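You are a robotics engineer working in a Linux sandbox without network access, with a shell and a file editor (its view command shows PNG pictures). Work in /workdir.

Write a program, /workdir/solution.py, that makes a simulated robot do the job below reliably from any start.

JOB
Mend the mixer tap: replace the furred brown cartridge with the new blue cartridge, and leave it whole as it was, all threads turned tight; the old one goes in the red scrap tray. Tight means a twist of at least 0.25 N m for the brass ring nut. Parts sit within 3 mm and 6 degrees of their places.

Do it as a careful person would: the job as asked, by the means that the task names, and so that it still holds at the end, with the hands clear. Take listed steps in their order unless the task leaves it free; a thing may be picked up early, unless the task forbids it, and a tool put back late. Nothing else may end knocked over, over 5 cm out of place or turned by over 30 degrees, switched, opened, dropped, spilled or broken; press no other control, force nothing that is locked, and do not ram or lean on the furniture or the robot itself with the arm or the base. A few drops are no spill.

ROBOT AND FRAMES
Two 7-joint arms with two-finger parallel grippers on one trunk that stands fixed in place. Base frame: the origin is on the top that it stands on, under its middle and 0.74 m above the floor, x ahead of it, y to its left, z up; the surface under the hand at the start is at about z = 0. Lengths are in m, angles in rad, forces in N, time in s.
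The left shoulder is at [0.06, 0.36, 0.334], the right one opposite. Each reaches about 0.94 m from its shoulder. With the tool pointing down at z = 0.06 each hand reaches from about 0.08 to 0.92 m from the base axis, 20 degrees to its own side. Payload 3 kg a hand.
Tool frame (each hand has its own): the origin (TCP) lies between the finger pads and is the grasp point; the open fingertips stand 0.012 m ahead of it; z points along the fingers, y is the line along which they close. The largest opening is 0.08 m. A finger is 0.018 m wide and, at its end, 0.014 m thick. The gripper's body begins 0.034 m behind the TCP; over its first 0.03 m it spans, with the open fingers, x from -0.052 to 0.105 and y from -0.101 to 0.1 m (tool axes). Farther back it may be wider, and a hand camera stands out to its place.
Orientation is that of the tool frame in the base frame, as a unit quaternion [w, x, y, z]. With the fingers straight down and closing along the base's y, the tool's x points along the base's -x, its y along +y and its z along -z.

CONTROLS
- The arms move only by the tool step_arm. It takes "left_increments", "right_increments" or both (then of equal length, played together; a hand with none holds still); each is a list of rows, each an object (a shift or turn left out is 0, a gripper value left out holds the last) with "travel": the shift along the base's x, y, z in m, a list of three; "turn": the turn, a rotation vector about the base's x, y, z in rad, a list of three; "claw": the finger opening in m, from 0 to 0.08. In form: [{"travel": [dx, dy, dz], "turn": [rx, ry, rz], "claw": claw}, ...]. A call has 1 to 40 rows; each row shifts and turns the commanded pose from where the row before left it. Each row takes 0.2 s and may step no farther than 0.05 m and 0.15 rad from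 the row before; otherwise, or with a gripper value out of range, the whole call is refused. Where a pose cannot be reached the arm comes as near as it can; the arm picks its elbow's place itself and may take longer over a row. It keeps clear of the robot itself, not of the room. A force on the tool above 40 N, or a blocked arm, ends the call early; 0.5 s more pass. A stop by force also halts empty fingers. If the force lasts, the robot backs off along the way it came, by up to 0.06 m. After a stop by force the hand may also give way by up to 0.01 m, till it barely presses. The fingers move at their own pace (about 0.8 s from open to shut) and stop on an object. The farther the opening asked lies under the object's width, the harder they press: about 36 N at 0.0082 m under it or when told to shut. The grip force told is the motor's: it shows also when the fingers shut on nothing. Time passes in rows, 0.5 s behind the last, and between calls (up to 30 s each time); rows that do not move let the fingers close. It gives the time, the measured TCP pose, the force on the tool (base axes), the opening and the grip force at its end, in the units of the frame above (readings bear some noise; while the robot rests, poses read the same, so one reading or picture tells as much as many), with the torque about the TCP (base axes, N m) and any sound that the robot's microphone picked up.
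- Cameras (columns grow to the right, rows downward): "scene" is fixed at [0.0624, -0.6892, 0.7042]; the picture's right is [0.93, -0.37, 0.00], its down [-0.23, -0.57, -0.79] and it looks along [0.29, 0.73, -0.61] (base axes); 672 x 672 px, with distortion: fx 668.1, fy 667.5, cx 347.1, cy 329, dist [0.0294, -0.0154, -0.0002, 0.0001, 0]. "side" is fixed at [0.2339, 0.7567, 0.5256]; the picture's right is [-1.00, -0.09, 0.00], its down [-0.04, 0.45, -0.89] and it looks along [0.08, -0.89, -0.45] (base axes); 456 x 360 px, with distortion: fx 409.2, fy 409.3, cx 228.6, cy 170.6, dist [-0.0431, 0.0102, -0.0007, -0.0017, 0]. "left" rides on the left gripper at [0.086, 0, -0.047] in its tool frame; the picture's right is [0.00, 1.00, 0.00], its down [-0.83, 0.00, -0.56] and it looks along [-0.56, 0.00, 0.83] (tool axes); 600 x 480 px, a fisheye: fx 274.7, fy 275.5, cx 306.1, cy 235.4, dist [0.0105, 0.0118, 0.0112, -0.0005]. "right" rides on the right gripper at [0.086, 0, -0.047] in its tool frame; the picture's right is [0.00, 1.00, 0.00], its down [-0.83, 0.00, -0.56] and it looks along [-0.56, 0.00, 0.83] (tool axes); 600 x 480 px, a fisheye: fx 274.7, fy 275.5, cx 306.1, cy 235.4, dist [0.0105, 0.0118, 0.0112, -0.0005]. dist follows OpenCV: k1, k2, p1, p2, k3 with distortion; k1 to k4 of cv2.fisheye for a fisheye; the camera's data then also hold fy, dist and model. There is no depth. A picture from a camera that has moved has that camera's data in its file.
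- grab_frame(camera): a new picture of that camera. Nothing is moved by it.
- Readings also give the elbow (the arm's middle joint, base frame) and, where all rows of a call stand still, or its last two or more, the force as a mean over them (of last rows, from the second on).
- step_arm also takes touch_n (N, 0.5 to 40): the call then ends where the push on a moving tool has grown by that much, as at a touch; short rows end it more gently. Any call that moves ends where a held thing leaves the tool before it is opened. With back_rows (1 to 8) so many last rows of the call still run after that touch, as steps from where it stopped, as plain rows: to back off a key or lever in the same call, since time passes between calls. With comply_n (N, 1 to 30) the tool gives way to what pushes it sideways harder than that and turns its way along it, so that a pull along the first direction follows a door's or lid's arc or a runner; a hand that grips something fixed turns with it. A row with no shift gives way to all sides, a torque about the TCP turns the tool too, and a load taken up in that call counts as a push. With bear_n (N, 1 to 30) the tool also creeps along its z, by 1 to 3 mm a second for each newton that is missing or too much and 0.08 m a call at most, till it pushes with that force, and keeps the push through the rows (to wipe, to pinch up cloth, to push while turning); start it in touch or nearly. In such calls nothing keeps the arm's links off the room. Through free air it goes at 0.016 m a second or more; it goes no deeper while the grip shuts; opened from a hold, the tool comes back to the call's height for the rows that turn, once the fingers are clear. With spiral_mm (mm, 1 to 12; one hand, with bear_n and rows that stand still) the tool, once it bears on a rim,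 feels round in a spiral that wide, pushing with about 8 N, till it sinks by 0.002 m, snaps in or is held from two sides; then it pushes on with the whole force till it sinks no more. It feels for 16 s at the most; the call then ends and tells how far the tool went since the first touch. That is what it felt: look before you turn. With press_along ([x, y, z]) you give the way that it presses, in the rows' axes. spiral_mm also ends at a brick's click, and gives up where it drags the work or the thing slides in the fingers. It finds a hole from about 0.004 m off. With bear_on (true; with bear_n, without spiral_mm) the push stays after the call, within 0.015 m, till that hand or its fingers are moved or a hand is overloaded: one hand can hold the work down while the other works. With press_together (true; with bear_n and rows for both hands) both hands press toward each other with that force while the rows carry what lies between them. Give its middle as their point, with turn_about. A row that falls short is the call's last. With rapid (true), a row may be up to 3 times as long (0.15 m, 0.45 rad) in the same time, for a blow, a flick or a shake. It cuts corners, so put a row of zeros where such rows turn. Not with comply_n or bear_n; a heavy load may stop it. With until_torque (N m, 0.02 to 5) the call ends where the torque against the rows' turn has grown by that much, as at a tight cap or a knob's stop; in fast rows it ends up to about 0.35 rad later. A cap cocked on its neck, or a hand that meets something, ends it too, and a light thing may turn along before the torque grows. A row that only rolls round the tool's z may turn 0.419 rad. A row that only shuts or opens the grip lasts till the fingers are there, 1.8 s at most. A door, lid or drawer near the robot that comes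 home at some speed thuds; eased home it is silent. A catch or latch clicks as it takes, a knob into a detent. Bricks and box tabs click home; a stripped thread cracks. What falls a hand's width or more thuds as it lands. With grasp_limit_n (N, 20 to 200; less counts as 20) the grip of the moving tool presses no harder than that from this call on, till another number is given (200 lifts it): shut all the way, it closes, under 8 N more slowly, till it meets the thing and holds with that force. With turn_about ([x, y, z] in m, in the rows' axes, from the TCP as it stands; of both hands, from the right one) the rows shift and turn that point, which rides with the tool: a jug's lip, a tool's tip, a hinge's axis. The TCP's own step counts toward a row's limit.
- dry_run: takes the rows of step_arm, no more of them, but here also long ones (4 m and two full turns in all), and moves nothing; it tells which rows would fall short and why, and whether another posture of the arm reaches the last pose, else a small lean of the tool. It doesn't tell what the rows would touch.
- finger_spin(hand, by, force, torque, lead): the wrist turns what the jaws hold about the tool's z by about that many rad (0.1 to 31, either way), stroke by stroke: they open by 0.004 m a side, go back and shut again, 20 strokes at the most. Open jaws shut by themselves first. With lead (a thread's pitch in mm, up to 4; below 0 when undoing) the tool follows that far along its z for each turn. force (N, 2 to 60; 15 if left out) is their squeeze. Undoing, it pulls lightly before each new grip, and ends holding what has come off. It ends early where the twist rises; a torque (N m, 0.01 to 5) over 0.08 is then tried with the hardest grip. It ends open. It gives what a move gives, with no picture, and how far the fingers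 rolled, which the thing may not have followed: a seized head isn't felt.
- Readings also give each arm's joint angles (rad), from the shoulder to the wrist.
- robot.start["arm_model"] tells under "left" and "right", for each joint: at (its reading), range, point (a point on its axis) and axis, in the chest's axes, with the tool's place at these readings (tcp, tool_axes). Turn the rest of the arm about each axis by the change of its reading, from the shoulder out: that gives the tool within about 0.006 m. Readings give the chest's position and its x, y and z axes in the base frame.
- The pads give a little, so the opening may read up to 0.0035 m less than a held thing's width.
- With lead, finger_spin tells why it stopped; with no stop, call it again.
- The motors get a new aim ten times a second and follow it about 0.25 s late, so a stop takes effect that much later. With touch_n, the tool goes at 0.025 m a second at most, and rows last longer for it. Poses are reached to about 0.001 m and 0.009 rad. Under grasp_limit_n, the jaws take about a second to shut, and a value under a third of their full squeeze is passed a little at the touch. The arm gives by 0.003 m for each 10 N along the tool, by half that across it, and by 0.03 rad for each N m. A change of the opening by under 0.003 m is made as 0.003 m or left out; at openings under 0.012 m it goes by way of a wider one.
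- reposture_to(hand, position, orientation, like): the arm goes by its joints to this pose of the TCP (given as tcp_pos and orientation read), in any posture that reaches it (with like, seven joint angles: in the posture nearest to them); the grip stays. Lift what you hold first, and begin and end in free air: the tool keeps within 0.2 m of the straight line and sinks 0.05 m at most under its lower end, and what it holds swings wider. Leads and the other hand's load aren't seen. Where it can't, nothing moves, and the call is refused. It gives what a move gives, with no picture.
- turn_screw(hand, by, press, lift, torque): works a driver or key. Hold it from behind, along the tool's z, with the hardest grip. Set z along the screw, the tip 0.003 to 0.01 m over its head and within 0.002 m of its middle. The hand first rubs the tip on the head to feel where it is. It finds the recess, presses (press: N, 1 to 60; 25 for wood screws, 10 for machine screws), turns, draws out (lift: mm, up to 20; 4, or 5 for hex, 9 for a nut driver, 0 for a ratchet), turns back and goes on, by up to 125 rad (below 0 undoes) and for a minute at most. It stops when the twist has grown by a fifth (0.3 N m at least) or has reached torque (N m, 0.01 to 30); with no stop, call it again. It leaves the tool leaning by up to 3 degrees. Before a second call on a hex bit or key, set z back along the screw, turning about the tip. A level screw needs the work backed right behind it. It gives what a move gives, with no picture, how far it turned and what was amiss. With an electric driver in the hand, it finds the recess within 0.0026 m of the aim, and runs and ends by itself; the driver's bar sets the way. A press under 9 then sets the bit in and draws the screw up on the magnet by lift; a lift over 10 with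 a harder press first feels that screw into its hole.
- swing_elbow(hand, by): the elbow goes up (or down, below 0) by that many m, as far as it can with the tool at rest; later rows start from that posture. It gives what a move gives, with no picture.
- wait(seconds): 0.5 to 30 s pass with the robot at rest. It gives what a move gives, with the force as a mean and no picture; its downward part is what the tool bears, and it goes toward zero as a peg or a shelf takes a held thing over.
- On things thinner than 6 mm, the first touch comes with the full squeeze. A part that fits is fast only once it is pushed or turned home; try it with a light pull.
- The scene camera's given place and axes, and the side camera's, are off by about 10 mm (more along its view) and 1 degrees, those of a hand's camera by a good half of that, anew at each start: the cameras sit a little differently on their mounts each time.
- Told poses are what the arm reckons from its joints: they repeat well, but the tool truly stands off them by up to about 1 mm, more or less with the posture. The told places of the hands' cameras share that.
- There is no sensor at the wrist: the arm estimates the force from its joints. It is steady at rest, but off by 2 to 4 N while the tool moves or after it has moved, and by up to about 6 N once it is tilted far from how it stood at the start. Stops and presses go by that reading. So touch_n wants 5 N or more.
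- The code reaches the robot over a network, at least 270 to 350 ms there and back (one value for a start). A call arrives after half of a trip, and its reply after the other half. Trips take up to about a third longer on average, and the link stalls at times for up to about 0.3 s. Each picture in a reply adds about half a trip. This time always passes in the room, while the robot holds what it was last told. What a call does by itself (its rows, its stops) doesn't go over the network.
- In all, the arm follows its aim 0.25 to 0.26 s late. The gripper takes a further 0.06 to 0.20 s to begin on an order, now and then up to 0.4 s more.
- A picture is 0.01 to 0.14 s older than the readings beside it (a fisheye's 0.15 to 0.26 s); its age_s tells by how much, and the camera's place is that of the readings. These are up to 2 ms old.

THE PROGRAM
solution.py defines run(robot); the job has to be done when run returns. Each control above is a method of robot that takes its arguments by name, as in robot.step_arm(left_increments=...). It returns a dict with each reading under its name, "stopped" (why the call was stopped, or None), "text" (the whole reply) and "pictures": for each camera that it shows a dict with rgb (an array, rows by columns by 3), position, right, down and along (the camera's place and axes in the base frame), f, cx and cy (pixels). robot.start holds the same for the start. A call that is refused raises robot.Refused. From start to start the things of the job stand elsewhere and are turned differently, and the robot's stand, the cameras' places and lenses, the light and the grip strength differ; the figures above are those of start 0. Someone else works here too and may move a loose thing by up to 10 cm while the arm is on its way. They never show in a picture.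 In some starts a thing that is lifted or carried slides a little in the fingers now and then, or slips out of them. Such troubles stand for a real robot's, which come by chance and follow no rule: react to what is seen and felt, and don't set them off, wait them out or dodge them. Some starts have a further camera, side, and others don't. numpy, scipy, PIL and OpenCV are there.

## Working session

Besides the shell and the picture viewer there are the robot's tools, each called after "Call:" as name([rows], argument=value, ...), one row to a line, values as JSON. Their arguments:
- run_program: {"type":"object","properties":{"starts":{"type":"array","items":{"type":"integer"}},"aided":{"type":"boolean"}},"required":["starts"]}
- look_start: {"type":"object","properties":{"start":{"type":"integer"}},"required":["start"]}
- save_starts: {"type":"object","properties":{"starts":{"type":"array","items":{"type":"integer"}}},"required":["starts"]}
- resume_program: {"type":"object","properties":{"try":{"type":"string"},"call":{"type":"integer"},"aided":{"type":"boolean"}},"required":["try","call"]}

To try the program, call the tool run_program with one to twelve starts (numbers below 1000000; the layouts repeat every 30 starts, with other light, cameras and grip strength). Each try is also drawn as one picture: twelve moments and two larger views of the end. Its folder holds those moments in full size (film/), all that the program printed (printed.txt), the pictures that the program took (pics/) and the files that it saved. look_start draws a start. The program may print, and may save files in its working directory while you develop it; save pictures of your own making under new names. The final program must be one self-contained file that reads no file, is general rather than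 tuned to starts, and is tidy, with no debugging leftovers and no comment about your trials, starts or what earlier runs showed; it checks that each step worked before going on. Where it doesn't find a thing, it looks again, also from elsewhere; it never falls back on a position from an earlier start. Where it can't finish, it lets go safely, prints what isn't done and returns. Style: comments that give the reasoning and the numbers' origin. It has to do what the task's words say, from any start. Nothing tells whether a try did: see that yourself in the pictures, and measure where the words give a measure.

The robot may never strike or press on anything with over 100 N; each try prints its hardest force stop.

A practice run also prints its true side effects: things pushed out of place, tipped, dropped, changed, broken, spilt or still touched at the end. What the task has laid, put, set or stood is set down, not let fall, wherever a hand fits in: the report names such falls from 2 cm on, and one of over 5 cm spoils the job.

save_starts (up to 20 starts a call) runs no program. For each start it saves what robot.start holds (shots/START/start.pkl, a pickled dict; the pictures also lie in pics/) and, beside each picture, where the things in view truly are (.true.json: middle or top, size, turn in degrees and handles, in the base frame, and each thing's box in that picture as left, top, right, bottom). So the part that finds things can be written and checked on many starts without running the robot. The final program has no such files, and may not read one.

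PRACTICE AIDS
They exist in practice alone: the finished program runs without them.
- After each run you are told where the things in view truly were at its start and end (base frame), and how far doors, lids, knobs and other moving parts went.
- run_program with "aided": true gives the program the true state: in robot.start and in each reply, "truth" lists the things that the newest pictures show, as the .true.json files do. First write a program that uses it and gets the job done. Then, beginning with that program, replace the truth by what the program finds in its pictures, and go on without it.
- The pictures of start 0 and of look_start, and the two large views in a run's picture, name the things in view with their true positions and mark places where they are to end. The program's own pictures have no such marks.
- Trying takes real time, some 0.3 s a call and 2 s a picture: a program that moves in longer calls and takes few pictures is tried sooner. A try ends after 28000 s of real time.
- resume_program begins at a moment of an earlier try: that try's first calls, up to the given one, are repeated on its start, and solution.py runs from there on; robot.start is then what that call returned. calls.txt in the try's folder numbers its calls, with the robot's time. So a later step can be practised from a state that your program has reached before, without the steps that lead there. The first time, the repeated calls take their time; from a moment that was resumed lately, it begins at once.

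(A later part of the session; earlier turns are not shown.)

```bash
cd /workdir/dev; cat src/p8_job.py
```

```text
# --------------------------------------------------------------------------------------------
# The job
# --------------------------------------------------------------------------------------------

PITCH = 1.5 * MM    # of the nut's thread, which is 3.3 turns long
STROKE = 216 * DEG  # of the wrist, about the middle of its range
TILTS = np.arange(-45, 61, 5) * DEG  # beyond these the camera or the palm would meet the table


def usual_tilt(part):
    """The red tray stands so near the shoulder that only a tilted hand gets into it."""
    return 22 * DEG if part is OLD else 0.0


def skew(part, held):
    """By how much the axis of a part held like this differs from that in its usual grip."""
    return float(np.arccos(np.clip(held[:3, 2] @ tool_at((0, 0, 0), 0, usual_tilt(part))[2, :3], -1, 1)))


def opening_for(width):
    return min(width + 0.022, 0.08)


def grip_depths(tool, points, least=0):
    """The tool pose, ever shallower, at the depths where palm and fingertips keep off the part and the top."""
    for back in np.arange(least, 9) * MM:
        shallow = tool @ frame(-back * UP)
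        if (not meets(points, [(PALM, shallow)], 3 * MM)
                and carry(shallow, finger_points(0))[:, 2].min() > points[:, 2].min() + 2 * MM):
            yield shallow


def grasps(part, pose):
    """Tool poses whose fingers close square across the part's axis."""
    standing, on_side = pose[2, 2] > 0.7, abs(pose[2, 2]) < 0.7
    both_ways = np.array([0, np.pi])
    if on_side:
        yaws = heading(pose[:3, 2]) + both_ways
    elif part is LEVER:  # upside down, it has to be turned about the length of its arm
        yaws = heading(pose[:3, 0]) + both_ways + (0 if standing else np.pi / 2)
    else:
        yaws = heading(pose[:3, 0]) + np.arange(0, 360, 10) * DEG
    place, points = carry(pose, (part.grip if standing else part.low_grip) * UP), carry(pose, part.points)
    for yaw, tilt in itertools.product(yaws, TILTS):
        # A fallen lever is taken by its very foot, and with the tips alone so that the foot can come down first.
        for tool in grip_depths(tool_at(place, yaw, tilt), points, 7 if part is LEVER and not standing else 0):
            x, y, z = carry(inverse(tool), points).T
            if part is not LEVER or not ((abs(y) > part.width / 2 + 4 * MM) & (abs(x) < 0.0125) & (z < 0.0135)).any():
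                yield tool
                break


def rough_grasps(part, pose):
    """Tool poses that straddle some of the part from any side, each with the width between the fingers.

    The part may twist as they shut, but such a hold is enough to get it out of a tight corner.
    """
    jaws = spread(((1, 0, 0), -12, 12, 6), ((0, 1, 0), -76, 76, 2), (UP, -18, 12, 6))  # where the fingers sweep
    pads = (abs(jaws[:, 0]) < 7 * MM) & (abs(jaws[:, 2]) < 7 * MM)
    points = carry(pose, part.points)
    for place, yaw, tilt in itertools.product(carry(pose, part.holds), np.arange(0, 360, 15) * DEG, TILTS[1::2]):
        for tool in itertools.islice(grip_depths(tool_at(place + 2 * MM * UP, yaw, tilt), points), 1):
            inside = part.shape.contains(carry(inverse(pose) @ tool, jaws), 1 * MM)
            between, pinched = jaws[inside, 1], jaws[inside & pads, 1]
            if len(pinched) > 5 and np.ptp(between) < min(np.ptp(pinched) + 9 * MM, 0.073):
                yield tool @ frame((0, (between.min() + between.max()) / 2, 0)), np.ptp(between) + 3 * MM


def stances(part, held):
    """Tool poses that put a part held like this on a level top at the origin, each with how awkward that is.

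    Best is a lean from which it rights itself (squat parts tip at about 45 degrees, a cartridge
    at 30), next one from which it rolls on its side (past 110 degrees it drops on its head).
    The lower its middle, the less it falls.
    """
    level = np.arctan2(-held[0, 2], -held[2, 2])  # the tilt at which the part is upright
    for tilt in TILTS + (level + 2.5 * DEG) % (5 * DEG) - 2.5 * DEG:
        tool = tool_at((0, 0, 0), 0, tilt)
        pose = tool @ held
        lowest = min(carry(where, points)[:, 2].min() - gap for where, points, gap in (
            (pose, part.points, 0), (tool, finger_points(0), 2 * MM), (tool, HAND, 4 * MM)))
        lean = np.arccos(np.clip(pose[2, 2], -1, 1))
        rights_itself = lean < (35 if part.width > 0.6 * part.points[:, 2].max() else 20) * DEG
        awkward = 3 * lean if rights_itself else 6 + 3 * abs(lean - np.pi / 2) + 4 * (lean > 109 * DEG)
        yield (shifted(tool, -pose[:3, 3] * (1, 1, 0) - lowest * UP),
               awkward + 100 * (carry(pose, part.middle)[2] - lowest))


class Job(Scout):
    setbacks = 0   # in the present step
    rough = False  # whether the held part may have twisted as the fingers shut

    # ---- taking and leaving ----

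    def lower_round(self, part, tool, pose, rough_width=None):
        """Brings the open fingers from the standoff round the part at that pose and shuts them."""
        self.arm.settle(tool @ frame(-0.035 * UP))
        self.misses.append(tool)
        if self.arm.feel(0.035 * tool[:3, 2], push=10):
            raise Trouble(f'the fingers met something at the {part.name}')
        self.rough = rough_width is not None
        self.arm.grip(rough_width or part.width, or_less=self.rough)
        self.misses.pop()
        self.load, self.held = part, inverse(tool) @ pose

    def release(self, opening=None):
        self.lying[self.load], self.held = self.arm.pose @ self.held, None
        self.arm.open(opening or opening_for(self.arm.holding))

    def cheapest(self, options):
        """Of options (cost, tool pose, detail), the pose and detail of the cheapest that is possible, or None."""
        options = sorted(options, key=lambda option: option[0])
        best = self.first_possible(tool for _, tool, _ in options)
        log('cheapest', best is not None and (next(round(c, 2) for c, t, w in options if t is best), 'tilt', round(np.arcsin(best[2, 0]) / DEG)))
        return next(((tool, detail) for _, tool, detail in options if tool is best), None)

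    def grasp_cost(self, part, tool, rough_width):
        """Least for the usual grip, or the best for standing the part up, that leaves the hand room."""
        pose = self.lying[part]
        held, standing = inverse(tool) @ pose, pose[2, 2] > 0.7
        cost = 5 * self.crowding(tool, opening_for(rough_width or part.width), but=part)
        # What was in the way before is passed best with the fingers closing another way.
        cost += sum(4 * (miss[:3, 1] @ tool[:3, 1]) ** 4 + 2 * np.allclose(miss, tool, atol=0.15)
                    for miss in self.misses if apart(miss[:3, 3], tool[:3, 3]) < 0.015)
        if rough_width:  # a last resort; the narrower and the nearer the part's weight, the less it twists
            return cost + 18 + 100 * rough_width + 2 * abs(tool[2, 0]) + 30 * apart(tool[:3, 3], pose[:3, 3])
        cost += 3 * skew(part, held) if standing else min(awkward for _, awkward in stances(part, held))
        if part in (NEW, LEVER) and standing:  # the camera should see the lug or arm
            return cost + 0.5 * abs(lean_and_yaw(inverse(held))[1]) + 7 * (not self.arm.reaches(self.seat(part) @ inverse(held)))
        return cost + 0.2 * abs(wrap(lean_and_yaw(tool)[1] - np.pi))

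    def best_grasp(self, part):
        """The tool's pose and, for a rough grip, the width there; None if this arm can't get at the part."""
        pose = self.lying[part]
        ways = itertools.chain(((tool, None) for tool in grasps(part, pose)), rough_grasps(part, pose))
        return self.cheapest((self.grasp_cost(part, tool, width), tool, width)
                             for tool, width in ways if self.arm.reaches(tool) and self.is_safe(tool))

    def pick_up(self, part, tool, rough_width):
        """Grips a loose part. A last look from close by shows whether it has been moved meanwhile."""
        before = self.lying[part]
        log('grasp', self.arm.side, rough_width, 'skew', round(skew(part, inverse(tool) @ before) / DEG))
        self.travel(tool @ frame(-STANDOFF * UP), opening_for(rough_width or part.width))
        # On the speckled slab one view may not be enough; by the third setback, searches have confirmed the place.
        if not self.see_part(part, self.arm.look()) and self.setbacks < 3:
            raise Trouble(f'the {part.name} is no longer where it was')
        pose, middle = self.lying[part], carry(before, part.middle)
        yaw = heading((pose[:3, :3] @ before[:3, :3].T)[:, 0])
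        self.lower_round(part, shifted(turned(tool, yaw * UP, middle), carry(pose, part.middle) - middle), pose, rough_width)
        del self.lying[part]
        if self.on_tap(pose):
            self.draw_up(part)
        else:
            self.arm.move(*self.way_out(part))

    def holds_well(self, part):
        return self.arm is self.right and self.load is part and not self.rough and skew(part, self.held) < 35 * DEG

    def in_the_way(self, part, tool, rough_width):
        """A standing part that this grip of a fallen one would touch, or None."""
        points = carry(tool, np.vstack([HAND, finger_points(opening_for(rough_width or part.width))]))
        return next((other for other, pose in self.lying.items() if self.lying[part][2, 2] < 0.7 < pose[2, 2]
                     and meets(points, [(other.shape, pose)], 4 * MM)), None)

    def fetch(self, part, to_fit):
        """Stands a fallen part up, a quarter turn at a time. One that is to be fitted ends in its usual grip."""
        parked = False
        for turns in range(8):
            if self.arm is self.left:
                self.change_hands()
            middle = carry(self.lying[part], part.middle)
            if self.setbacks or turns or not self.see_part(part, self.look_over(middle)):
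                self.search(part, middle)
            pose = self.lying[part]
            standing = pose[2, 2] > 0.7
            if parked and standing and not to_fit:
                return
            if part is NUT and self.on_tap(pose) and pose[2, 3] < NUT.seat + 0.008:
                del self.lying[NUT]
                return self.unscrew(at_least=0)
            grasp = self.best_grasp(part)
            if grasp is None:
                self.change_hands()
                self.search(part, carry(pose, part.middle))
                grasp = self.best_grasp(part)
            if grasp is None:
                raise Trouble(f'the {part.name} is out of reach')
            neighbour = self.in_the_way(part, *grasp)
            if neighbour is not None:
                self.lay_aside(neighbour)
                continue
            self.pick_up(part, *grasp)
            if standing and self.holds_well(part):
                return
            self.park(part)
            parked = True
        raise Trouble(f'the {part.name} does not stand up')

    def take(self, part, to_fit=True):
        """Takes the part into the fingers, be it from its seat or from wherever it lies."""
        if self.held is not None and not self.holds_well(part):
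            self.park(self.load)
        if part in self.lying:
            self.fetch(part, to_fit)
        elif self.held is None and part is NUT:
            self.unscrew()
        elif self.held is None:
            self.pull_off(part)

    def parking(self):
        """Spots on the bare top in easy reach, 4 cm apart; first the one that leaves the hand the most room."""
        spots = Table.PLANE[::2, ::2].reshape(-1, 3)

        def distance(point):
            return np.hypot(*(spots - point)[:, :2].T)

        gaps = [1.6 * self.table.free(spots)]
        gaps += [distance(carry(self.tap, np.array([x, 0, 0]))) - 0.05 for x in (0, 0.09, 0.17)]
        gaps += [distance(carry(pose, np.array([x, 0, 0]))) for other, pose in self.lying.items()
                 for x in ((0, 0.07) if other is LEVER else (0,))]
        if self.tray is not None:
            gaps.append(1.6 * (distance(self.tray) - 0.08))
        score = (3 * np.minimum(np.min(gaps, 0), 0.11) + 1.3 * np.minimum(self.table.room(spots), 0.2)
                 - 0.1 * distance(self.tap[:3, 3]))
        handy = ((abs(distance(self.right.shoulder) - 0.5) < 0.18) & (distance(self.left.shoulder) > 0.42)
                 & (distance(self.arm.shoulder) < 0.75) & (spots[:, 0] > 0.26))
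        chosen = []
        while handy.any() and len(chosen) < 8:
            chosen.append(spots[handy][score[handy].argmax()])
            handy &= (distance(chosen[-1]) > 0.04) & (np.min(gaps, 0) > 0.06)
        return chosen

    def placing(self, part, spots):
        """The spot, and the tool's pose there, to stand the held part on, or else to lay it on its side."""
        options = []
        for stance, awkward in sorted(stances(part, self.held), key=lambda option: option[1])[:8]:
            for (rank, spot), yaw in itertools.product(enumerate(spots), np.arange(0, 360, 15) * DEG):
                tool = upright(*spot, yaw) @ stance
                if not self.arm.reaches(tool):
                    continue
                pose = tool @ self.held
                cost = awkward + 5 * self.crowding(tool, opening_for(self.arm.holding)) + 0.4 * rank + 0.2 * abs(yaw - np.pi)
                if part is LEVER:  # all of its arm has to be over bare wood
                    cost += 100 * max(0.025 - self.table.free(carry(pose, part.points)).min(), 0)
                if pose[2, 2] < 0.7:  # the next grip leans toward its head, and needs room and reach for that
                    after = tool_at(spot + 0.02 * UP, heading(pose[:3, 2]), -20 * DEG)
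                    cost += 3 * self.crowding(after, opening_for(part.width)) + 3 * (not self.arm.reaches(after))
                options.append((cost, tool, spot))
        best = self.cheapest(options)
        if best is None:
            raise Trouble(f'there is no way to set the {part.name} down')
        return best

    def set_down(self, part, spots):
        """Lowers the held part by feel till it bears on one of the spots, lets go and backs off."""
        tool, spot = self.placing(part, spots)
        pose = tool @ self.held
        log('placing', spot, 'lean', round(np.arccos(min(pose[2, 2], 1)) / DEG))
        doubt = 0.04 if self.rough else 0.012  # how much lower than reckoned it may hang
        self.carry_low(part, shifted(tool, (doubt + 0.023) * UP))
        if not self.rough:
            self.see_held(part, self.arm.look())
        planned, tool = tool[2, 3], pose @ inverse(self.held)
        low, high = sorted((planned, tool[2, 3]))  # it may have slid or only seem to, so feel for both heights
        self.arm.move(shifted(tool, (high + doubt + 0.013 - tool[2, 3]) * UP))
        if not self.arm.feel((low - high - doubt - 0.028) * UP, push=7) or self.arm.place[2] > high + doubt:
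            self.table.mark_taken(spot)
            raise Trouble(f'the {part.name} did not come down on the bare top')
        self.release()
        if pose[2, 2] > 0.8:
            self.lying[part] = upright(*self.lying[part][:2, 3], spot[2], heading(pose[:3, 0])) @ part.rests[0]
        if part is DOME and not self.rough:
            self.shake_off(part)
        self.arm.move(self.arm.aim @ frame(-STANDOFF * UP))
        self.see_part(part, self.arm.look(), drag=15)

    def shake_off(self, part):
        """The thin dome can cling to a pad as the fingers open. A short lift shows it, a rub frees it."""
        down, pose = self.arm.aim, self.lying[part]
        rub = [{}] * 3 + [{'travel': (way * 3 * MM * down[:3, 0] * (1, 1, 0)).tolist()} for way in [1] * 4 + [-1] * 4]
        for _ in range(5):
            self.arm.move(shifted(down, 0.012 * UP))
            view = self.arm.look()
            shifts = spread((view.tool[:3, 0], -2, 2, 1), (view.tool[:3, 1], -14, 14, 1))
            left, lifted = (scan(view, part.shape, shifted(pose, rise * UP), shifts).max() for rise in (0, 0.012))
            log('shake', round(left, 2), round(lifted, 2))
            if lifted < max(left, 0.05):  # under that, neither fits: it has toppled
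                return
            self.arm.move(down)
            self.arm.press(10, rub, lift=0.004)
        self.arm.grip(part.width)
        self.held = inverse(down) @ self.lying.pop(part)
        raise Trouble(f'the {part.name} clings to a finger')

    def park(self, part):
        self.set_down(part, self.parking())

    # ---- taking the tap apart ----

    def hover_over_tap(self, plan, opening=None):
        """Goes to the pose that plan gives for the tap as it stands. Returns the view from there."""
        for _ in range(4):
            self.travel(plan(), opening)
            view = self.arm.look()
            if self.see_tap(view):
                return view
        raise Trouble('the tap does not stay in place')

    def pull_off(self, part):
        """Grips a part that is pushed onto or into the tap and draws it straight up."""
        spins = (0, 180) if part is LEVER else sorted(range(-180, 180, 30), key=lambda spin: abs(spin + 60))
        grasp = self.first_possible(self.seat(part) @ tool_at(part.grip * UP, spin * DEG, usual_tilt(part)) for spin in spins)
        if grasp is None:
            raise Trouble(f'the {part.name} is out of reach')
        grasp = inverse(self.tap) @ grasp
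        self.hover_over_tap(lambda: self.tap @ grasp @ frame(-STANDOFF * UP), opening_for(part.width))
        self.lower_round(part, self.tap @ grasp, self.seat(part))
        self.draw_up(part)

    def draw_up(self, part):
        """Lifts the held part clear of the tap's mouth, by no more force than a push fit takes."""
        rise = part.mouth + 0.006 - part.lowest(self.arm.pose @ self.held)
        if rise > 0 and self.arm.feel(rise * UP, push=25):
            self.release()
            raise Trouble(f'the {part.name} does not come off')

    def nut_grip(self, roll, rise=0.0):
        place = self.tap[:3, 3] + (NUT.seat + NUT.grip + 0.001 + rise) * UP  # 1 mm more keeps the palm off the stem
        return tool_at(place, self.arm.middle_yaw(place) + roll)

    def regrip_nut(self, roll, rise=0.0):
        """Lets go, rolls the wrist back and centres the open fingers on the nut."""
        self.release(NUT.width + 0.012)
        self.arm.spin(roll - self.arm.roll(self.arm.aim))
        self.arm.settle(self.nut_grip(roll, rise))

    def grip_nut(self):
        self.arm.grip(NUT.width)
        self.held = frame(NUT.grip * UP) @ FINGERS_DOWN
        del self.lying[NUT]

    def stroke(self, way, **options):
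        """One stroke on the gripped nut: way 1 undoes, -1 does up. Returns the turns made."""
        before = self.arm.roll(self.arm.pose)
        self.arm.play([{'travel': [0, 0, way * PITCH * STROKE / (2 * np.pi)]}])  # the thread's rise, given in advance
        self.arm.spin(way * STROKE / 2 - self.arm.roll(self.arm.aim), **options)
        return abs(self.arm.roll(self.arm.pose) - before) / (2 * np.pi)

    def unscrew(self, at_least=3.5):
        """Undoes the nut; after so many turns, a light pull after each stroke tells whether it is free."""
        self.hover_over_tap(lambda: shifted(self.nut_grip(-STROKE / 2), STANDOFF * UP), opening_for(NUT.width))
        self.lower_round(NUT, self.nut_grip(-STROKE / 2), self.seat(NUT))
        turns = 0.0
        for _ in range(12):
            turns += self.stroke(1)
            if turns > at_least and not self.arm.feel(0.01 * UP, push=7, pace=1.5 * MM):
                return self.draw_up(NUT)
            self.regrip_nut(-STROKE / 2, min(turns + 0.6, 3.3) * PITCH - 0.001)
            self.grip_nut()
        self.release()
        raise Trouble('the ring nut does not come off')

    def lay_aside(self, part):
        self.take(part, to_fit=False)
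        if self.held is not None:
            self.park(part)

    def scrap(self, part):
        if self.setbacks > 6 and part in self.lying and self.is_scrapped():
            return  # it has slipped into the tray, and lies too close to the rim to be gripped
        self.take(part)
        self.see_tray()
        out = (self.tray - self.arm.shoulder) * (1, 1, 0)
        distance = np.linalg.norm(out)
        self.set_down(part, [self.tray + out / distance * np.clip(0.235 - distance, 0, 0.03) + 0.004 * UP])
        if not self.is_scrapped():
            raise Trouble('the old cartridge is not in the red tray')

    def is_scrapped(self):
        """The tray is 0.13 m square, so within 5.5 cm of its middle the cartridge is inside the rim."""
        view = self.see_tray()
        return self.see_part(OLD, view) and apart(carry(self.lying[OLD], OLD.middle), self.tray) < 0.055

    def recheck_scrap(self, part):
        if self.setbacks:
            self.scrap(part)
        elif not self.is_scrapped():
            raise Trouble('the old cartridge is no longer in the red tray')

    # ---- putting it together ----

    def offer(self, part, height):
        """The tool's pose with the held part's foot at this height on the tap's axis."""
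        pose = shifted(self.seat(part), (height - part.seat) * UP)
        tool = pose @ inverse(self.held)
        if part.key is None:  # any way round will do
            yaw = self.arm.middle_yaw(self.tap[:3, 3]) - 60 * DEG
            tool = pose @ upright(0, 0, 0, yaw - lean_and_yaw(tool)[1]) @ inverse(self.held)
        return tool

    def has_entered(self, part):
        return (self.arm.pose @ self.held)[2, 3] < (part.seat + part.mouth) / 2

    def insert(self, part):
        """Lowers the held part onto its seat by feel. It is measured in the fingers just before."""
        for attempt in range(3):
            view = self.hover_over_tap(lambda: self.offer(part, 0.195))
            self.see_held(part, view)
            lug = lug_shows([view], view.tool @ self.held) if part is NEW else None
            if skew(part, self.held) > 40 * DEG or lug is not None and lug < SEEN:
                break
            self.arm.settle(self.offer(part, part.mouth + 0.006))
            view = self.arm.look()
            if not self.see_tap(view):
                continue
            self.see_held(part, view)
            self.arm.settle(self.offer(part, part.mouth + 0.003))
            self.arm.sounds = ''
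            self.arm.feel(-(part.mouth - part.seat + 0.009) * UP, pace=2.5 * MM)
            log('foot', part.name, (self.arm.pose @ self.held)[2, 3] - part.seat)
            if attempt and not self.has_entered(part):
                self.coax(part)
            if self.has_entered(part):
                return
            self.draw_up(part)
        self.park(part)
        raise Trouble(f'the {part.name} does not go in')

    def coax(self, part):
        """Feels round for the mouth, or turns to and fro for the key, under a light push."""
        if (self.arm.pose @ self.held)[2, 3] > part.mouth - 0.004:
            self.arm.press(8, spiral_mm=3)
        if part.key is not None and not self.has_entered(part):
            step = 2.5 * DEG
            self.arm.press(6, [{'turn': [0, 0, way * step]} for way in [1] * 5 + [-1] * 10 + [1] * 5])
        self.arm.feel(-0.02 * UP, pace=2.5 * MM)
        log('coaxed', part.name, (self.arm.pose @ self.held)[2, 3] - part.seat)

    def nut_is_tight(self):
        """Turns the nut on in small steps and reads the twist at rest, against that of the empty hand."""
        def twists(count):
            readings = []
            for _ in range(count):
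                self.arm.spin(-0.05)
                readings.append(self.arm.twist)
            return np.array(readings)

        self.regrip_nut(0.5)
        idle = twists(5)
        self.grip_nut()
        loaded = twists(12)
        log('twist', idle, loaded)
        return np.sort(loaded)[-2] - np.median(idle) > 0.3  # the job asks for 0.25 N m

    def screw_down(self):
        turns = 0.0
        for _ in range(14):
            self.regrip_nut(STROKE / 2, max(3.3 - turns, 0) * PITCH / 2)
            self.grip_nut()
            made = self.stroke(-1, until_torque=0.45)
            turns += made
            log('turns', turns)
            if (turns > 2.8 or made < 0.15) and self.nut_is_tight():
                return
        self.release()
        raise Trouble('the ring nut does not get tight')

    def snap_home(self, part):
        """Presses a push fit home with the fingertips: a grip would loosen it again as it opens."""
        tips = part.seat + part.points[:, 2].max() + 0.012
        above = tool_at(self.tap[:3, 3] + (tips + 0.012) * UP, lean_and_yaw(self.arm.aim)[1])
        self.arm.settle(above)
        self.arm.open(0.026 if part is DOME else 0.0)  # on the dome, the fingers straddle the stem
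        for force in (28, 30, 28, 30, 30):  # the lever takes about 25 N, the dome 20
            self.arm.feel(-0.018 * UP, pace=2.5 * MM)
            self.arm.press(force, lift=0.022)  # briskly, as the side load would loosen it on a slow way off
            log('pressed', part.name, self.arm.place[2] - tips, self.arm.sounds)
            self.arm.move(above)
            if self.arm.sounds.rfind('snap') > self.arm.sounds.rfind('pop'):
                return
        raise Trouble(f'the {part.name} does not snap home')

    def fit(self, part):
        self.take(part)
        self.insert(part)
        if part is NUT:
            self.screw_down()
        else:
            self.arm.press(10)
        self.release()
        self.arm.move(self.arm.aim @ frame(-0.035 * UP))
        if part in (DOME, LEVER):
            self.snap_home(part)
        self.check_seat(part)
        del self.lying[part]

    def check_seat(self, part):
        view = self.hover_over_tap(lambda: shifted(self.arm.aim, (part.seat + part.grip + STANDOFF - self.arm.aim[2, 3]) * UP), 0.08)
        rises = spread((UP, -4, 30, 0.5))
        scores = scan(view, part.shape, self.seat(part), rises, self.screens())
        log('seat', part.name, rises[scores.argmax(), 2], round(scores.max(), 2), pose=shifted(self.seat(part), rises[scores.argmax()]), part=part)
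        if rises[scores.argmax(), 2] > 3 * MM or scores.max() < SEEN / 2:
            raise Trouble(f'the {part.name} does not sit in its place')

    # ---- the whole job ----

    def prepare(self, spare):
        """Nothing is taken apart before the tap and the spare have been found."""
        views = self.survey()
        spots = [spot for view in views for spot in blue_spots(view, self.table.grey) if self.table.room(spot) > 0]
        self.search(spare, spots[0] if spots else self.tap[:3, 3] * (1, 1, 0))

    def back_off(self):
        """After trouble: notes where a lost part was last, and gets the hand clear of things."""
        cornered = self.arm.fell_short
        if self.arm.holding is None:
            if self.held is not None:
                self.lying[self.load], self.held = self.arm.pose @ self.held, None
            if self.arm.place[2] < CRUISE - 0.01:
                self.arm.feel(-0.04 * self.arm.aim[:3, 2], push=20)
        elif self.on_tap(self.arm.pose @ self.held):
            self.draw_up(self.load)
        for _ in range(6):  # where the robot's own body is in the way, there is most room well in front of it
            if not cornered and self.arm.can_go(self.route(self.arm.aim)[0]):
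                break
            self.arm.feel(0.03 * toward(heading((0.4, 0.1 * self.arm.outward, 0) - self.arm.place)) + 0.01 * UP, push=20)
            cornered = False

    def persist(self, step, *parts):
        """Runs a step till it works. After any trouble it begins again with a new look for the part."""
        for self.setbacks in range(10):
            try:
                if self.setbacks:
                    self.back_off()
                return step(*parts)
            except Lost:
                raise
            except Exception as trouble:  # also a picture that defeats the arithmetic; the next one may not
                print(f'Setback: {trouble}.')
                log('TROUBLE', trouble)
        raise Lost('trying again has not helped')

    def let_go(self):
        """Sets down what is held, on a free spot or else by feel right below, and takes the hand up."""
        if self.arm.holding is not None and self.setbacks > 3:
            self.arm.feel(-0.3 * UP)
            self.release()
        elif self.arm.holding is not None:
            self.park(self.load)
        self.back_off()
        self.arm.move(self.route(self.arm.aim)[0])


def run(robot):
    job = Job(robot)
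    steps = [('find the tap and the new cartridge', job.prepare, NEW),
             ('take off the lever', job.lay_aside, LEVER),
             ('take off the dome', job.lay_aside, DOME),
             ('unscrew the ring nut', job.lay_aside, NUT),
             ('put the old cartridge in the red tray', job.scrap, OLD),
             ('fit the new cartridge', job.fit, NEW),
             ('screw the ring nut tight', job.fit, NUT),
             ('fit the dome', job.fit, DOME),
             ('fit the lever', job.fit, LEVER),
             ('see that the old cartridge is still in the tray', job.recheck_scrap, OLD)]
    for index, (_, step, part) in enumerate(steps):
        try:
            job.persist(step, part)
        except Lost as reason:
            print(f'Giving up: {reason}. Not done:', '; '.join(text for text, _, _ in steps[index:]) + '.')
            with contextlib.suppress(Lost):
                job.persist(job.let_go)
            return
    print('The tap is mended.')
```

```bash
cd /workdir/dev; cat src/p0_head.py src/p1_geometry.py src/p2_shapes.py src/p6_arm.py
```

```text
"""Mends the mixer tap: the furred cartridge goes into the red tray, the blue one into the tap.

The right arm does all the work and sees by its hand's camera alone.
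 1. It finds the tap by its granite slab, corrects the camera's mount on the slab's speckles,
    maps the free table top, and finds the red tray and the blue cartridge.
 2. It takes off lever, dome and ring nut, stands each on a free spot, and sets the old
    cartridge down in the red tray.
 3. It puts in the new cartridge with its lug in the slot, screws the nut down till the measured
    twist is enough, and presses dome and lever home till they snap.
Parts are found by fitting the edges of their shapes to the pictures: before each grip, in the
fingers before each fitting, and once more on their seats. A step that fails begins again with a
new look, so a part that has been moved or has slipped is searched for and taken up again.
"""
import contextlib
import itertools

import cv2
import numpy as np
from scipy.optimize import least_squares
from scipy.spatial.transform import Rotation

MM = 0.001
DEG = np.pi / 180
UP = np.array([0.0, 0.0, 1.0])


# --------------------------------------------------------------------------------------------
# Frames. A pose is a 4 x 4 matrix; lengths are in m and angles in rad unless MM or DEG says so.
# --------------------------------------------------------------------------------------------

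def frame(place=(0, 0, 0), turn=(0, 0, 0)):
    pose = np.eye(4)
    pose[:3, :3] = Rotation.from_rotvec(turn).as_matrix()
    pose[:3, 3] = place
    return pose


def upright(x, y, z=0.0, yaw=0.0):
    return frame((x, y, z), (0, 0, yaw))


def carry(pose, points):
    return points @ pose[:3, :3].T + pose[:3, 3]


def inverse(pose):
    return np.linalg.inv(pose)


def shifted(pose, shift):
    return frame(shift) @ pose


def turned(pose, turn, about):
    """The pose after a turn (base axes) about a point."""
    return frame(about, turn) @ frame(-about) @ pose


def heading(vector):
    return float(np.arctan2(vector[1], vector[0]))


def toward(angle):
    return np.array([np.cos(angle), np.sin(angle), 0.0])


def wrap(angle):
    return (angle + np.pi) % (2 * np.pi) - np.pi


def apart(a, b):
    """Distance of two points as seen from above."""
    return float(np.hypot(a[0] - b[0], a[1] - b[1]))


def grid(xs, ys, z):
    x, y = np.meshgrid(xs, ys)
    return np.stack([x, y, np.full_like(x, z)], -1)


# --------------------------------------------------------------------------------------------
# Shapes. Each has its origin at the foot of its axis and x toward its arm, lug or spout.
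# --------------------------------------------------------------------------------------------

class Shape:
    """A turned body with boxes on it, and the edges that it shows. Given in mm.

    profile: (radius, height) from the foot up; bore: the same for the hollow inside it.
    rings: (radius, height) of its circular edges. boxes: (x from, x to, half width, z from, z to).
    lines: further edges, as pairs of points. step: the spacing of the points on the edges.
    """

    def __init__(self, profile=(), bore=(), rings=(), boxes=(), lines=(), step=2.5):
        self.profile = np.array(profile, float).reshape(-1, 2) * MM
        self.bore = np.array(bore, float).reshape(-1, 2) * MM
        self.boxes = np.array(boxes, float).reshape(-1, 5) * MM
        self.step = step * MM
        lines = [np.array(line, float) * MM for line in lines]
        for x0, x1, half, z0, z1 in self.boxes:
            corners = np.array([(x, y, z) for x in (x0, x1) for y in (-half, half) for z in (z0, z1)])
            lines += [corners[[i, i | bit]] for i in range(8) for bit in (1, 2, 4) if not i & bit]
        self.fixed = [self.along(*line) for line in lines]
        for radius, z in np.array(rings, float).reshape(-1, 2) * MM:
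            a = np.linspace(0, 2 * np.pi, int(2 * np.pi * radius / self.step), endpoint=False)
            self.fixed.append(np.column_stack([radius * np.cos(a), radius * np.sin(a), z + 0 * a,
                                               -np.sin(a), np.cos(a), 0 * a]))

    def along(self, a, b):
        """Rows of (point, direction) along a straight edge."""
        length = np.linalg.norm(b - a)
        count = max(1, round(length / self.step))
        shares = (np.arange(count)[:, None] + 0.5) / count
        return np.hstack([a + shares * (b - a), np.tile((b - a) / length, (count, 1))])

    def contains(self, points, margin=0.0):
        x, y, z = np.moveaxis(points, -1, 0)
        inside = np.zeros(x.shape, bool)
        if len(self.profile):
            radii, heights = self.profile.T
            inside |= ((z > heights[0] - margin) & (z < heights[-1] + margin)
                       & (np.hypot(x, y) < np.interp(z, heights, radii) + margin))
        for x0, x1, half, z0, z1 in self.boxes:
            inside |= ((x > x0 - margin) & (x < x1 + margin) & (abs(y) < half + margin)
                       & (z > z0 - margin) & (z < z1 + margin))
        return inside

    def hides(self, points, eye):
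        """Which points this shape hides from the eye: each ray is walked for 15 cm."""
        rays = eye - points
        rays /= np.linalg.norm(rays, axis=1, keepdims=True)
        walk = points[:, None] + np.geomspace(1 * MM, 0.15, 26)[:, None] * rays[:, None]
        solid = self.contains(walk, -0.3 * MM)
        if len(self.bore):
            radii, heights = self.bore.T
            solid &= np.hypot(walk[..., 0], walk[..., 1]) > np.interp(walk[..., 2], heights, radii + 0.3 * MM)
        return solid.any(1)

    def edges(self, eye):
        """Points and directions of the edges seen from the eye, outlines of round walls included."""
        rows = list(self.fixed)
        for (r0, z0), (r1, z1) in zip(self.profile, self.profile[1:]):
            graze = (r0 + (r1 - r0) * (eye[2] - z0) / max(z1 - z0, 1e-9)) / np.hypot(*eye[:2])
            if z1 - z0 > 5 * MM and abs(graze) < 1:
                for side in (-1, 1):
                    out = toward(heading(eye) + side * np.arccos(graze))
                    rows.append(self.along(r0 * out + z0 * UP, r1 * out + z1 * UP))
        rows = np.vstack(rows)
        rows = rows[~self.hides(rows[:, :3], eye)]
        return rows[:, :3], rows[:, 3:]


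class Slab(Shape):
    """The granite plate. Only its outline against the wood is a usable edge."""

    def edges(self, eye):
        x0, x1, half, _, top = self.boxes[0]
        corners = np.array([(x0, -half, 0), (x1, -half, 0), (x1, half, 0), (x0, half, 0)])
        rows = []
        for a, b in zip(corners, np.roll(corners, -1, 0)):
            lift = top * UP * (np.cross(b - a, eye - a)[2] > 0)  # from outside, the foot's edge shows
            rows.append(self.along(a + lift, b + lift)[2:-2])
        rows = np.vstack(rows)
        return rows[:, :3], rows[:, 3:]


def polygon(x, y, z, radius, sides):
    corners = [(x, y, z) + radius * toward(angle + np.pi / sides) for angle in np.linspace(0, 2 * np.pi, sides + 1)]
    return list(zip(corners, corners[1:]))


class Part:
    """A loose part; heights are in mm, on its axis.

    width: across the fingers. grips: the TCP's height when it is taken standing and lying.
    seat: its foot's height above the table when fitted. mouth: that where it begins to engage.
    rests: its poses on a level top, as (turn in degrees, height of its origin); upright first.
    holds: (x, z) of places where it can be pinched when there is no room for a proper grip.
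    key: the way its x points when fitted, from the spout's; None if it is round.
    """

    def __init__(self, name, shape, width, grips, seat, mouth, rests, holds, key=None):
        self.name, self.shape, self.key = name, shape, key
        self.holds = np.insert(holds, 1, 0, axis=1) * MM
        self.width, self.grip, self.low_grip, self.seat, self.mouth = np.array([width, *grips, seat, mouth]) * MM
        self.rests = [frame(height * MM * UP, np.array(turn) * DEG) for turn, height in rests]
        self.points = np.vstack(shape.fixed)[:, :3]
        self.middle = (self.points.min(0) + self.points.max(0)) / 2
        # Propped up on a rim or an edge, it is pitched from one of its rests, with one end on the top.
        pitched = [frame(turn=(0, pitch * DEG, 0)) @ rest for rest in self.rests for pitch in (-36, -24, -12, 12, 24, 36)]
        self.leans = [shifted(pose, -self.lowest(pose) * UP) for pose in pitched]

    def lowest(self, pose):
        return carry(pose, self.points)[:, 2].min()


# All sizes were measured on this make of tap, by fitting these shapes to close views of it.
SLAB_TOP = 0.032
SLAB = Slab(boxes=[(-65, 150, 80, 0, 32)], step=4)
BODY = Shape(profile=[(27, 32), (27, 120), (22.5, 120.1), (22.5, 138)], boxes=[(0, 176, 14, 70, 128)])
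WHOLE_TAP = Shape(profile=[(30, 32), (30, 195)], boxes=[(0, 176, 14, 32, 128), (0, 92, 8, 128, 192)])
TRUNK = Shape(profile=[(48, 0), (48, 60)], boxes=[(-60, 76, 32, 0, 130)])  # the robot's own, at the base's origin

# The lever's arm has rounded edges, which show as double lines, and two dots; its hub has a square socket.
LEVER = Part('lever', Shape(profile=[(15.8, 0), (15.8, 22), (13.5, 24)], bore=[(5, 14), (-1, 14.1)],
                            rings=[(15.8, 0), (15.8, 22), (13.5, 24)], boxes=[(14, 92, 7.5, 16, 20.5)],
                            lines=[[(15, y, 22), (90, y, 22)] for y in (-5.6, 5.6)] + [[(90, -5.6, 22), (90, 5.6, 22)]]
                            + polygon(26, 3, 22.4, 2.2, 6) + polygon(26, -3, 22.4, 2.2, 6) + polygon(0, 0, 0, 7.2, 4)),
             width=32, grips=(17, 0), seat=168, mouth=182, key=0.0, holds=[(0, 11), (40, 19), (60, 19), (80, 19)],
             rests=[((0, 11, 0), 3), ((90, 4.2, -4.2), 16), ((-90, 4.2, 4.2), 16), ((180, 0, -2.4), 24)])
DOME = Part('dome', Shape(profile=[(28.5, 0), (28.3, 37.5), (19.9, 46)], bore=[(26.5, 37), (13, 44)],
                          rings=[(28.5, 0), (26.5, 0), (28, 37.5), (19.9, 46), (13, 46)]),
            width=56, grips=(36, 24), seat=120, mouth=156, holds=[(0, 19)],
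            rests=[((0, 0, 0), 0), ((0, 90, 0), 28), ((0, 180, 0), 46)])
NUT = Part('ring nut', Shape(profile=[(25.1, 0), (25.1, 27), (24.2, 28)], bore=[(22, 24), (12.1, 24.1)],
                             rings=[(25.1, 0), (22, 0), (25.1, 27), (24.2, 28), (12.1, 28)]),
           width=50, grips=(23, 16), seat=128, mouth=152, holds=[(0, 14)],
           rests=[((0, 0, 0), 0), ((0, 90, 0), 25), ((0, 180, 0), 28)])


def cartridge(name, band):
    """Body, collar, square stem, and the lug that has to enter the tap's slot."""
    shape = Shape(profile=[(17.7, 1.5), (17.7, 39.3), (11.6, 40), (11.6, 50)],
                  rings=[(17.7, 1.5), (17.7, 39.3), (11.6, 40), (10.6, 50), *band],
                  boxes=[(-4.8, 4.8, 4.8, 50, 69.5), (16.9, 20.9, 2.6, 8.7, 22.2)])
    return Part(name, shape, width=34, grips=(42, 35), seat=112, mouth=138, key=-90 * DEG, holds=[(0, 20), (0, 62)],
                rests=[((0, 0, 0), 0), ((0, -90, 0), 17)])


OLD = cartridge('old cartridge', band=[])
NEW = cartridge('new cartridge', band=[(17.9, 7.2), (17.9, 10.8)])
PARTS = (LEVER, DOME, NUT, OLD, NEW)
LUG = Shape(boxes=[(17.9, 20.9, 2.6, 13, 22.2)], step=1)  # what shows of it above the white band


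# --------------------------------------------------------------------------------------------
# One arm
# --------------------------------------------------------------------------------------------

class Trouble(Exception):
    """A step didn't work; it may be tried again after a new look."""


class Lost(Exception):
    """Trying again has not helped, so the job can't be finished."""


FINGERS_DOWN = frame(turn=(np.pi, 0, 0))  # tool z down, tool x along the base's x


def tool_at(place, yaw, tilt=0.0):
    """A tool pose with its camera toward yaw; a tilt above 0 raises the camera's side."""
    return upright(*place, yaw) @ FINGERS_DOWN @ frame(turn=(0, tilt, 0))


def lean_and_yaw(pose):
    """Splits a tool's orientation into a yaw with the fingers down and the lean after it."""
    axis = np.cross(-UP, pose[:3, 2])
    size = np.linalg.norm(axis)
    lean = axis / (size + 1e-12) * np.arctan2(size, -pose[2, 2])
    return lean, heading(Rotation.from_rotvec(-lean).apply(pose[:3, 0]))


class Arm:
    # The wrist's roll, counted from where the camera faces the shoulder. The last joint's range
    # is 164 degrees either way from 45; 30 are kept for what the elbow's own moves take of it.
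    ROLL_MIDDLE, ROLL_SPAN = 45 * DEG, 134 * DEG

    def __init__(self, robot, side):
        self.robot, self.side = robot, side
        self.outward = 1 if side == 'left' else -1
        self.shoulder = np.array([0.06, 0.36 * self.outward, 0.334])
        self.mount = np.zeros(6)
        self.holding = None  # the width of what the fingers hold
        self.sounds = ''
        self.fell_short = False
        self.note(robot.start)
        self.aim = self.pose  # the commanded pose, from which all rows count

    def note(self, reply):
        self.reply = reply
        w, *xyz = reply[self.side + '_orientation']
        self.pose = frame(reply[self.side + '_tcp_pos'], Rotation.from_quat([*xyz, w]).as_rotvec())
        self.place = self.pose[:3, 3]
        self.opening = reply[self.side + '_width']
        self.force = np.array(reply[self.side + '_force'])
        self.twist = reply[self.side + '_torque'][2]
        self.sounds += ' '.join(line for line in reply['text'].splitlines() if 'heard' in line)

    def look(self):
        picture = self.robot.grab_frame(camera=self.side)['pictures'][self.side]
        return View(picture, self.place, self.opening, self.mount)

    def middle_yaw(self, place):
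        """The tool's yaw at this place with the last joint in the middle of its range."""
        return heading(self.shoulder - place) - self.outward * self.ROLL_MIDDLE

    def roll(self, pose):
        return wrap(lean_and_yaw(pose)[1] - self.middle_yaw(pose[:3, 3]))

    def reaches(self, pose):
        """The wrist, 0.21 m behind the TCP, has to keep off both arms' feet and within this one's length."""
        wrist = pose[:3, 3] - 0.21 * pose[:3, 2]
        return (0.285 < apart(wrist, self.shoulder) < 0.775 and apart(pose[:3, 3], self.shoulder) > 0.19
                and apart(wrist, self.shoulder * (1, -1, 1)) > 0.22 and abs(self.roll(pose)) < self.ROLL_SPAN)

    def can_go(self, *goals):
        """Whether the robot itself finds this way in reach and clear of its other arm."""
        reply = self.robot.dry_run(**{self.side + '_increments': self.rows(goals, 0.1, 0.35)})
        return 'fall short' not in reply['text']

    def play(self, rows, **options):
        """Runs rows of step_arm. Returns whether a touch, a force or a twist ended them early."""
        for first in range(0, len(rows), 40):
            batch = rows[first:first + 40]
            try:
                self.note(self.robot.step_arm(**{self.side + '_increments': batch}, **options))
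            except self.robot.Refused as refusal:
                raise Trouble(f'the robot refused a move ({refusal})') from None
            self.fell_short = 'out of reach' in self.reply['text']
            if self.reply['stopped'] or self.fell_short or 'bear_n' in options:
                self.aim = self.pose  # the robot has taken a new aim about here
            else:
                for row in batch:
                    place = self.aim[:3, 3] + row.get('travel', 0)
                    self.aim = frame(turn=row.get('turn', (0, 0, 0))) @ self.aim
                    self.aim[:3, 3] = place
            if self.holding is not None and self.opening < self.holding / 2:
                self.holding = None
                raise Trouble('the part slipped out of the fingers')
            if self.reply['stopped']:
                return True
            if self.fell_short:
                break
        return False

    def way(self, start, goal, pace, turn_pace):
        """Poses on the straight way after the start, up to the goal. The wrist never rolls across its stops."""
        place, (lean, yaw) = start[:3, 3], lean_and_yaw(start)
        shift, leaning = goal[:3, 3] - place, lean_and_yaw(goal)[0] - lean
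        rolling = self.roll(goal) - self.roll(start) + wrap(self.middle_yaw(goal[:3, 3]) - self.middle_yaw(place))
        count = int(max(np.linalg.norm(shift) / pace, (np.linalg.norm(leaning) + abs(rolling)) / turn_pace)) + 1
        return [frame(place + share * shift, lean + share * leaning) @ tool_at((0, 0, 0), yaw + share * rolling)
                for share in np.arange(1, count + 1) / count]

    def rows(self, goals, pace, turn_pace=0.14):
        """The rows of step_arm that lead from the aim through the goals."""
        poses = [self.aim]
        for goal in goals:
            poses += self.way(poses[-1], goal, pace, turn_pace)
        return [{'travel': (b - a)[:3, 3].tolist(), 'turn': Rotation.from_matrix(b[:3, :3] @ a[:3, :3].T).as_rotvec().tolist()}
                for a, b in zip(poses, poses[1:])]

    def move(self, *goals, opening=None):
        """Through free air, by way of all the goals: 0.2 m/s empty and 0.125 m/s with a part."""
        rows = self.rows(goals, 0.04 if self.holding is None else 0.025)
        if opening is not None:
            rows[0]['claw'] = opening
        if self.play(rows):
            raise Trouble('the hand met something on its way')
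        if self.fell_short and np.linalg.norm(self.place - goals[-1][:3, 3]) > 0.02:
            raise Trouble('a pose was out of reach')
        # Readings scatter by 0.4 mm round the true aim, so they correct the reckoned one by a share.
        off = inverse(self.aim) @ self.pose
        share = 0.35 if np.linalg.norm(off[:3, 3]) < 1.5 * MM else 1.0
        self.aim = self.aim @ frame(share * off[:3, 3], share * Rotation.from_matrix(off[:3, :3]).as_rotvec())

    def settle(self, goal):
        """Moves there, and again while more than the arm's usual scatter is left."""
        for _ in range(4):
            self.move(goal)
            off = inverse(goal) @ self.pose
            if np.linalg.norm(off[:3, 3]) < 0.7 * MM and Rotation.from_matrix(off[:3, :3]).magnitude() < 0.01:
                return
        if self.fell_short:
            raise Trouble('a pose was out of reach')

    def feel(self, shift, push=8.0, pace=4 * MM):
        """Moves slowly by the shift, or till something resists. Returns whether something did.

        The force is told 2 to 4 N off in motion, so a stop counts only if it comes twice at one spot.
        """
        goal, way = self.aim[:3, 3] + shift, np.array(shift) / np.linalg.norm(shift)
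        for attempt in range(8):
            before, aim = self.place, self.aim
            rest = (goal - aim[:3, 3]) @ way
            count = int(abs(rest) / pace) + 1
            if not self.play([{'travel': (way * rest / count).tolist()}] * count, touch_n=push):
                return False
            self.aim = shifted(aim, way * ((self.place - aim[:3, 3]) @ way))  # it stays on the rows' line
            if attempt and (self.place - before) @ way < 1 * MM:
                break
        return True

    def press(self, force, rows=({},) * 7, lift=0.0, **options):
        """Pushes straight down with that force through the rows, then takes the push off and lifts."""
        self.play(list(rows), bear_n=force, press_along=[0, 0, -1], **options)
        self.play([{'travel': [0, 0, 0.3 * MM * force + lift]}])  # the arm gives by 3 mm for each 10 N
        self.aim = self.pose

    def spin(self, angle, **options):
        """Rolls the wrist by that angle, anticlockwise as seen from above."""
        count = int(abs(angle) / 0.35) + 1
        return self.play([{'turn': (-self.aim[:3, 2] * angle / count).tolist()}] * count, **options)

    def grip(self, width, or_less=False):
        """Shuts the fingers on something of that width. The pads give by up to 3.5 mm; a tray's rim adds 3."""
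        before = self.opening
        self.play([{'claw': 0.0}, {}, {}])
        found = self.opening
        if not (1.5 * MM if or_less else width - 4 * MM) < found < width + 2 * MM:
            self.open(before)
            raise Trouble(f'the fingers shut to {found / MM:.0f} mm, not to {width / MM:.0f} mm')
        self.holding = found

    def open(self, opening):
        self.holding = None
        self.play([{'claw': min(opening, 0.08)}, {}])
```

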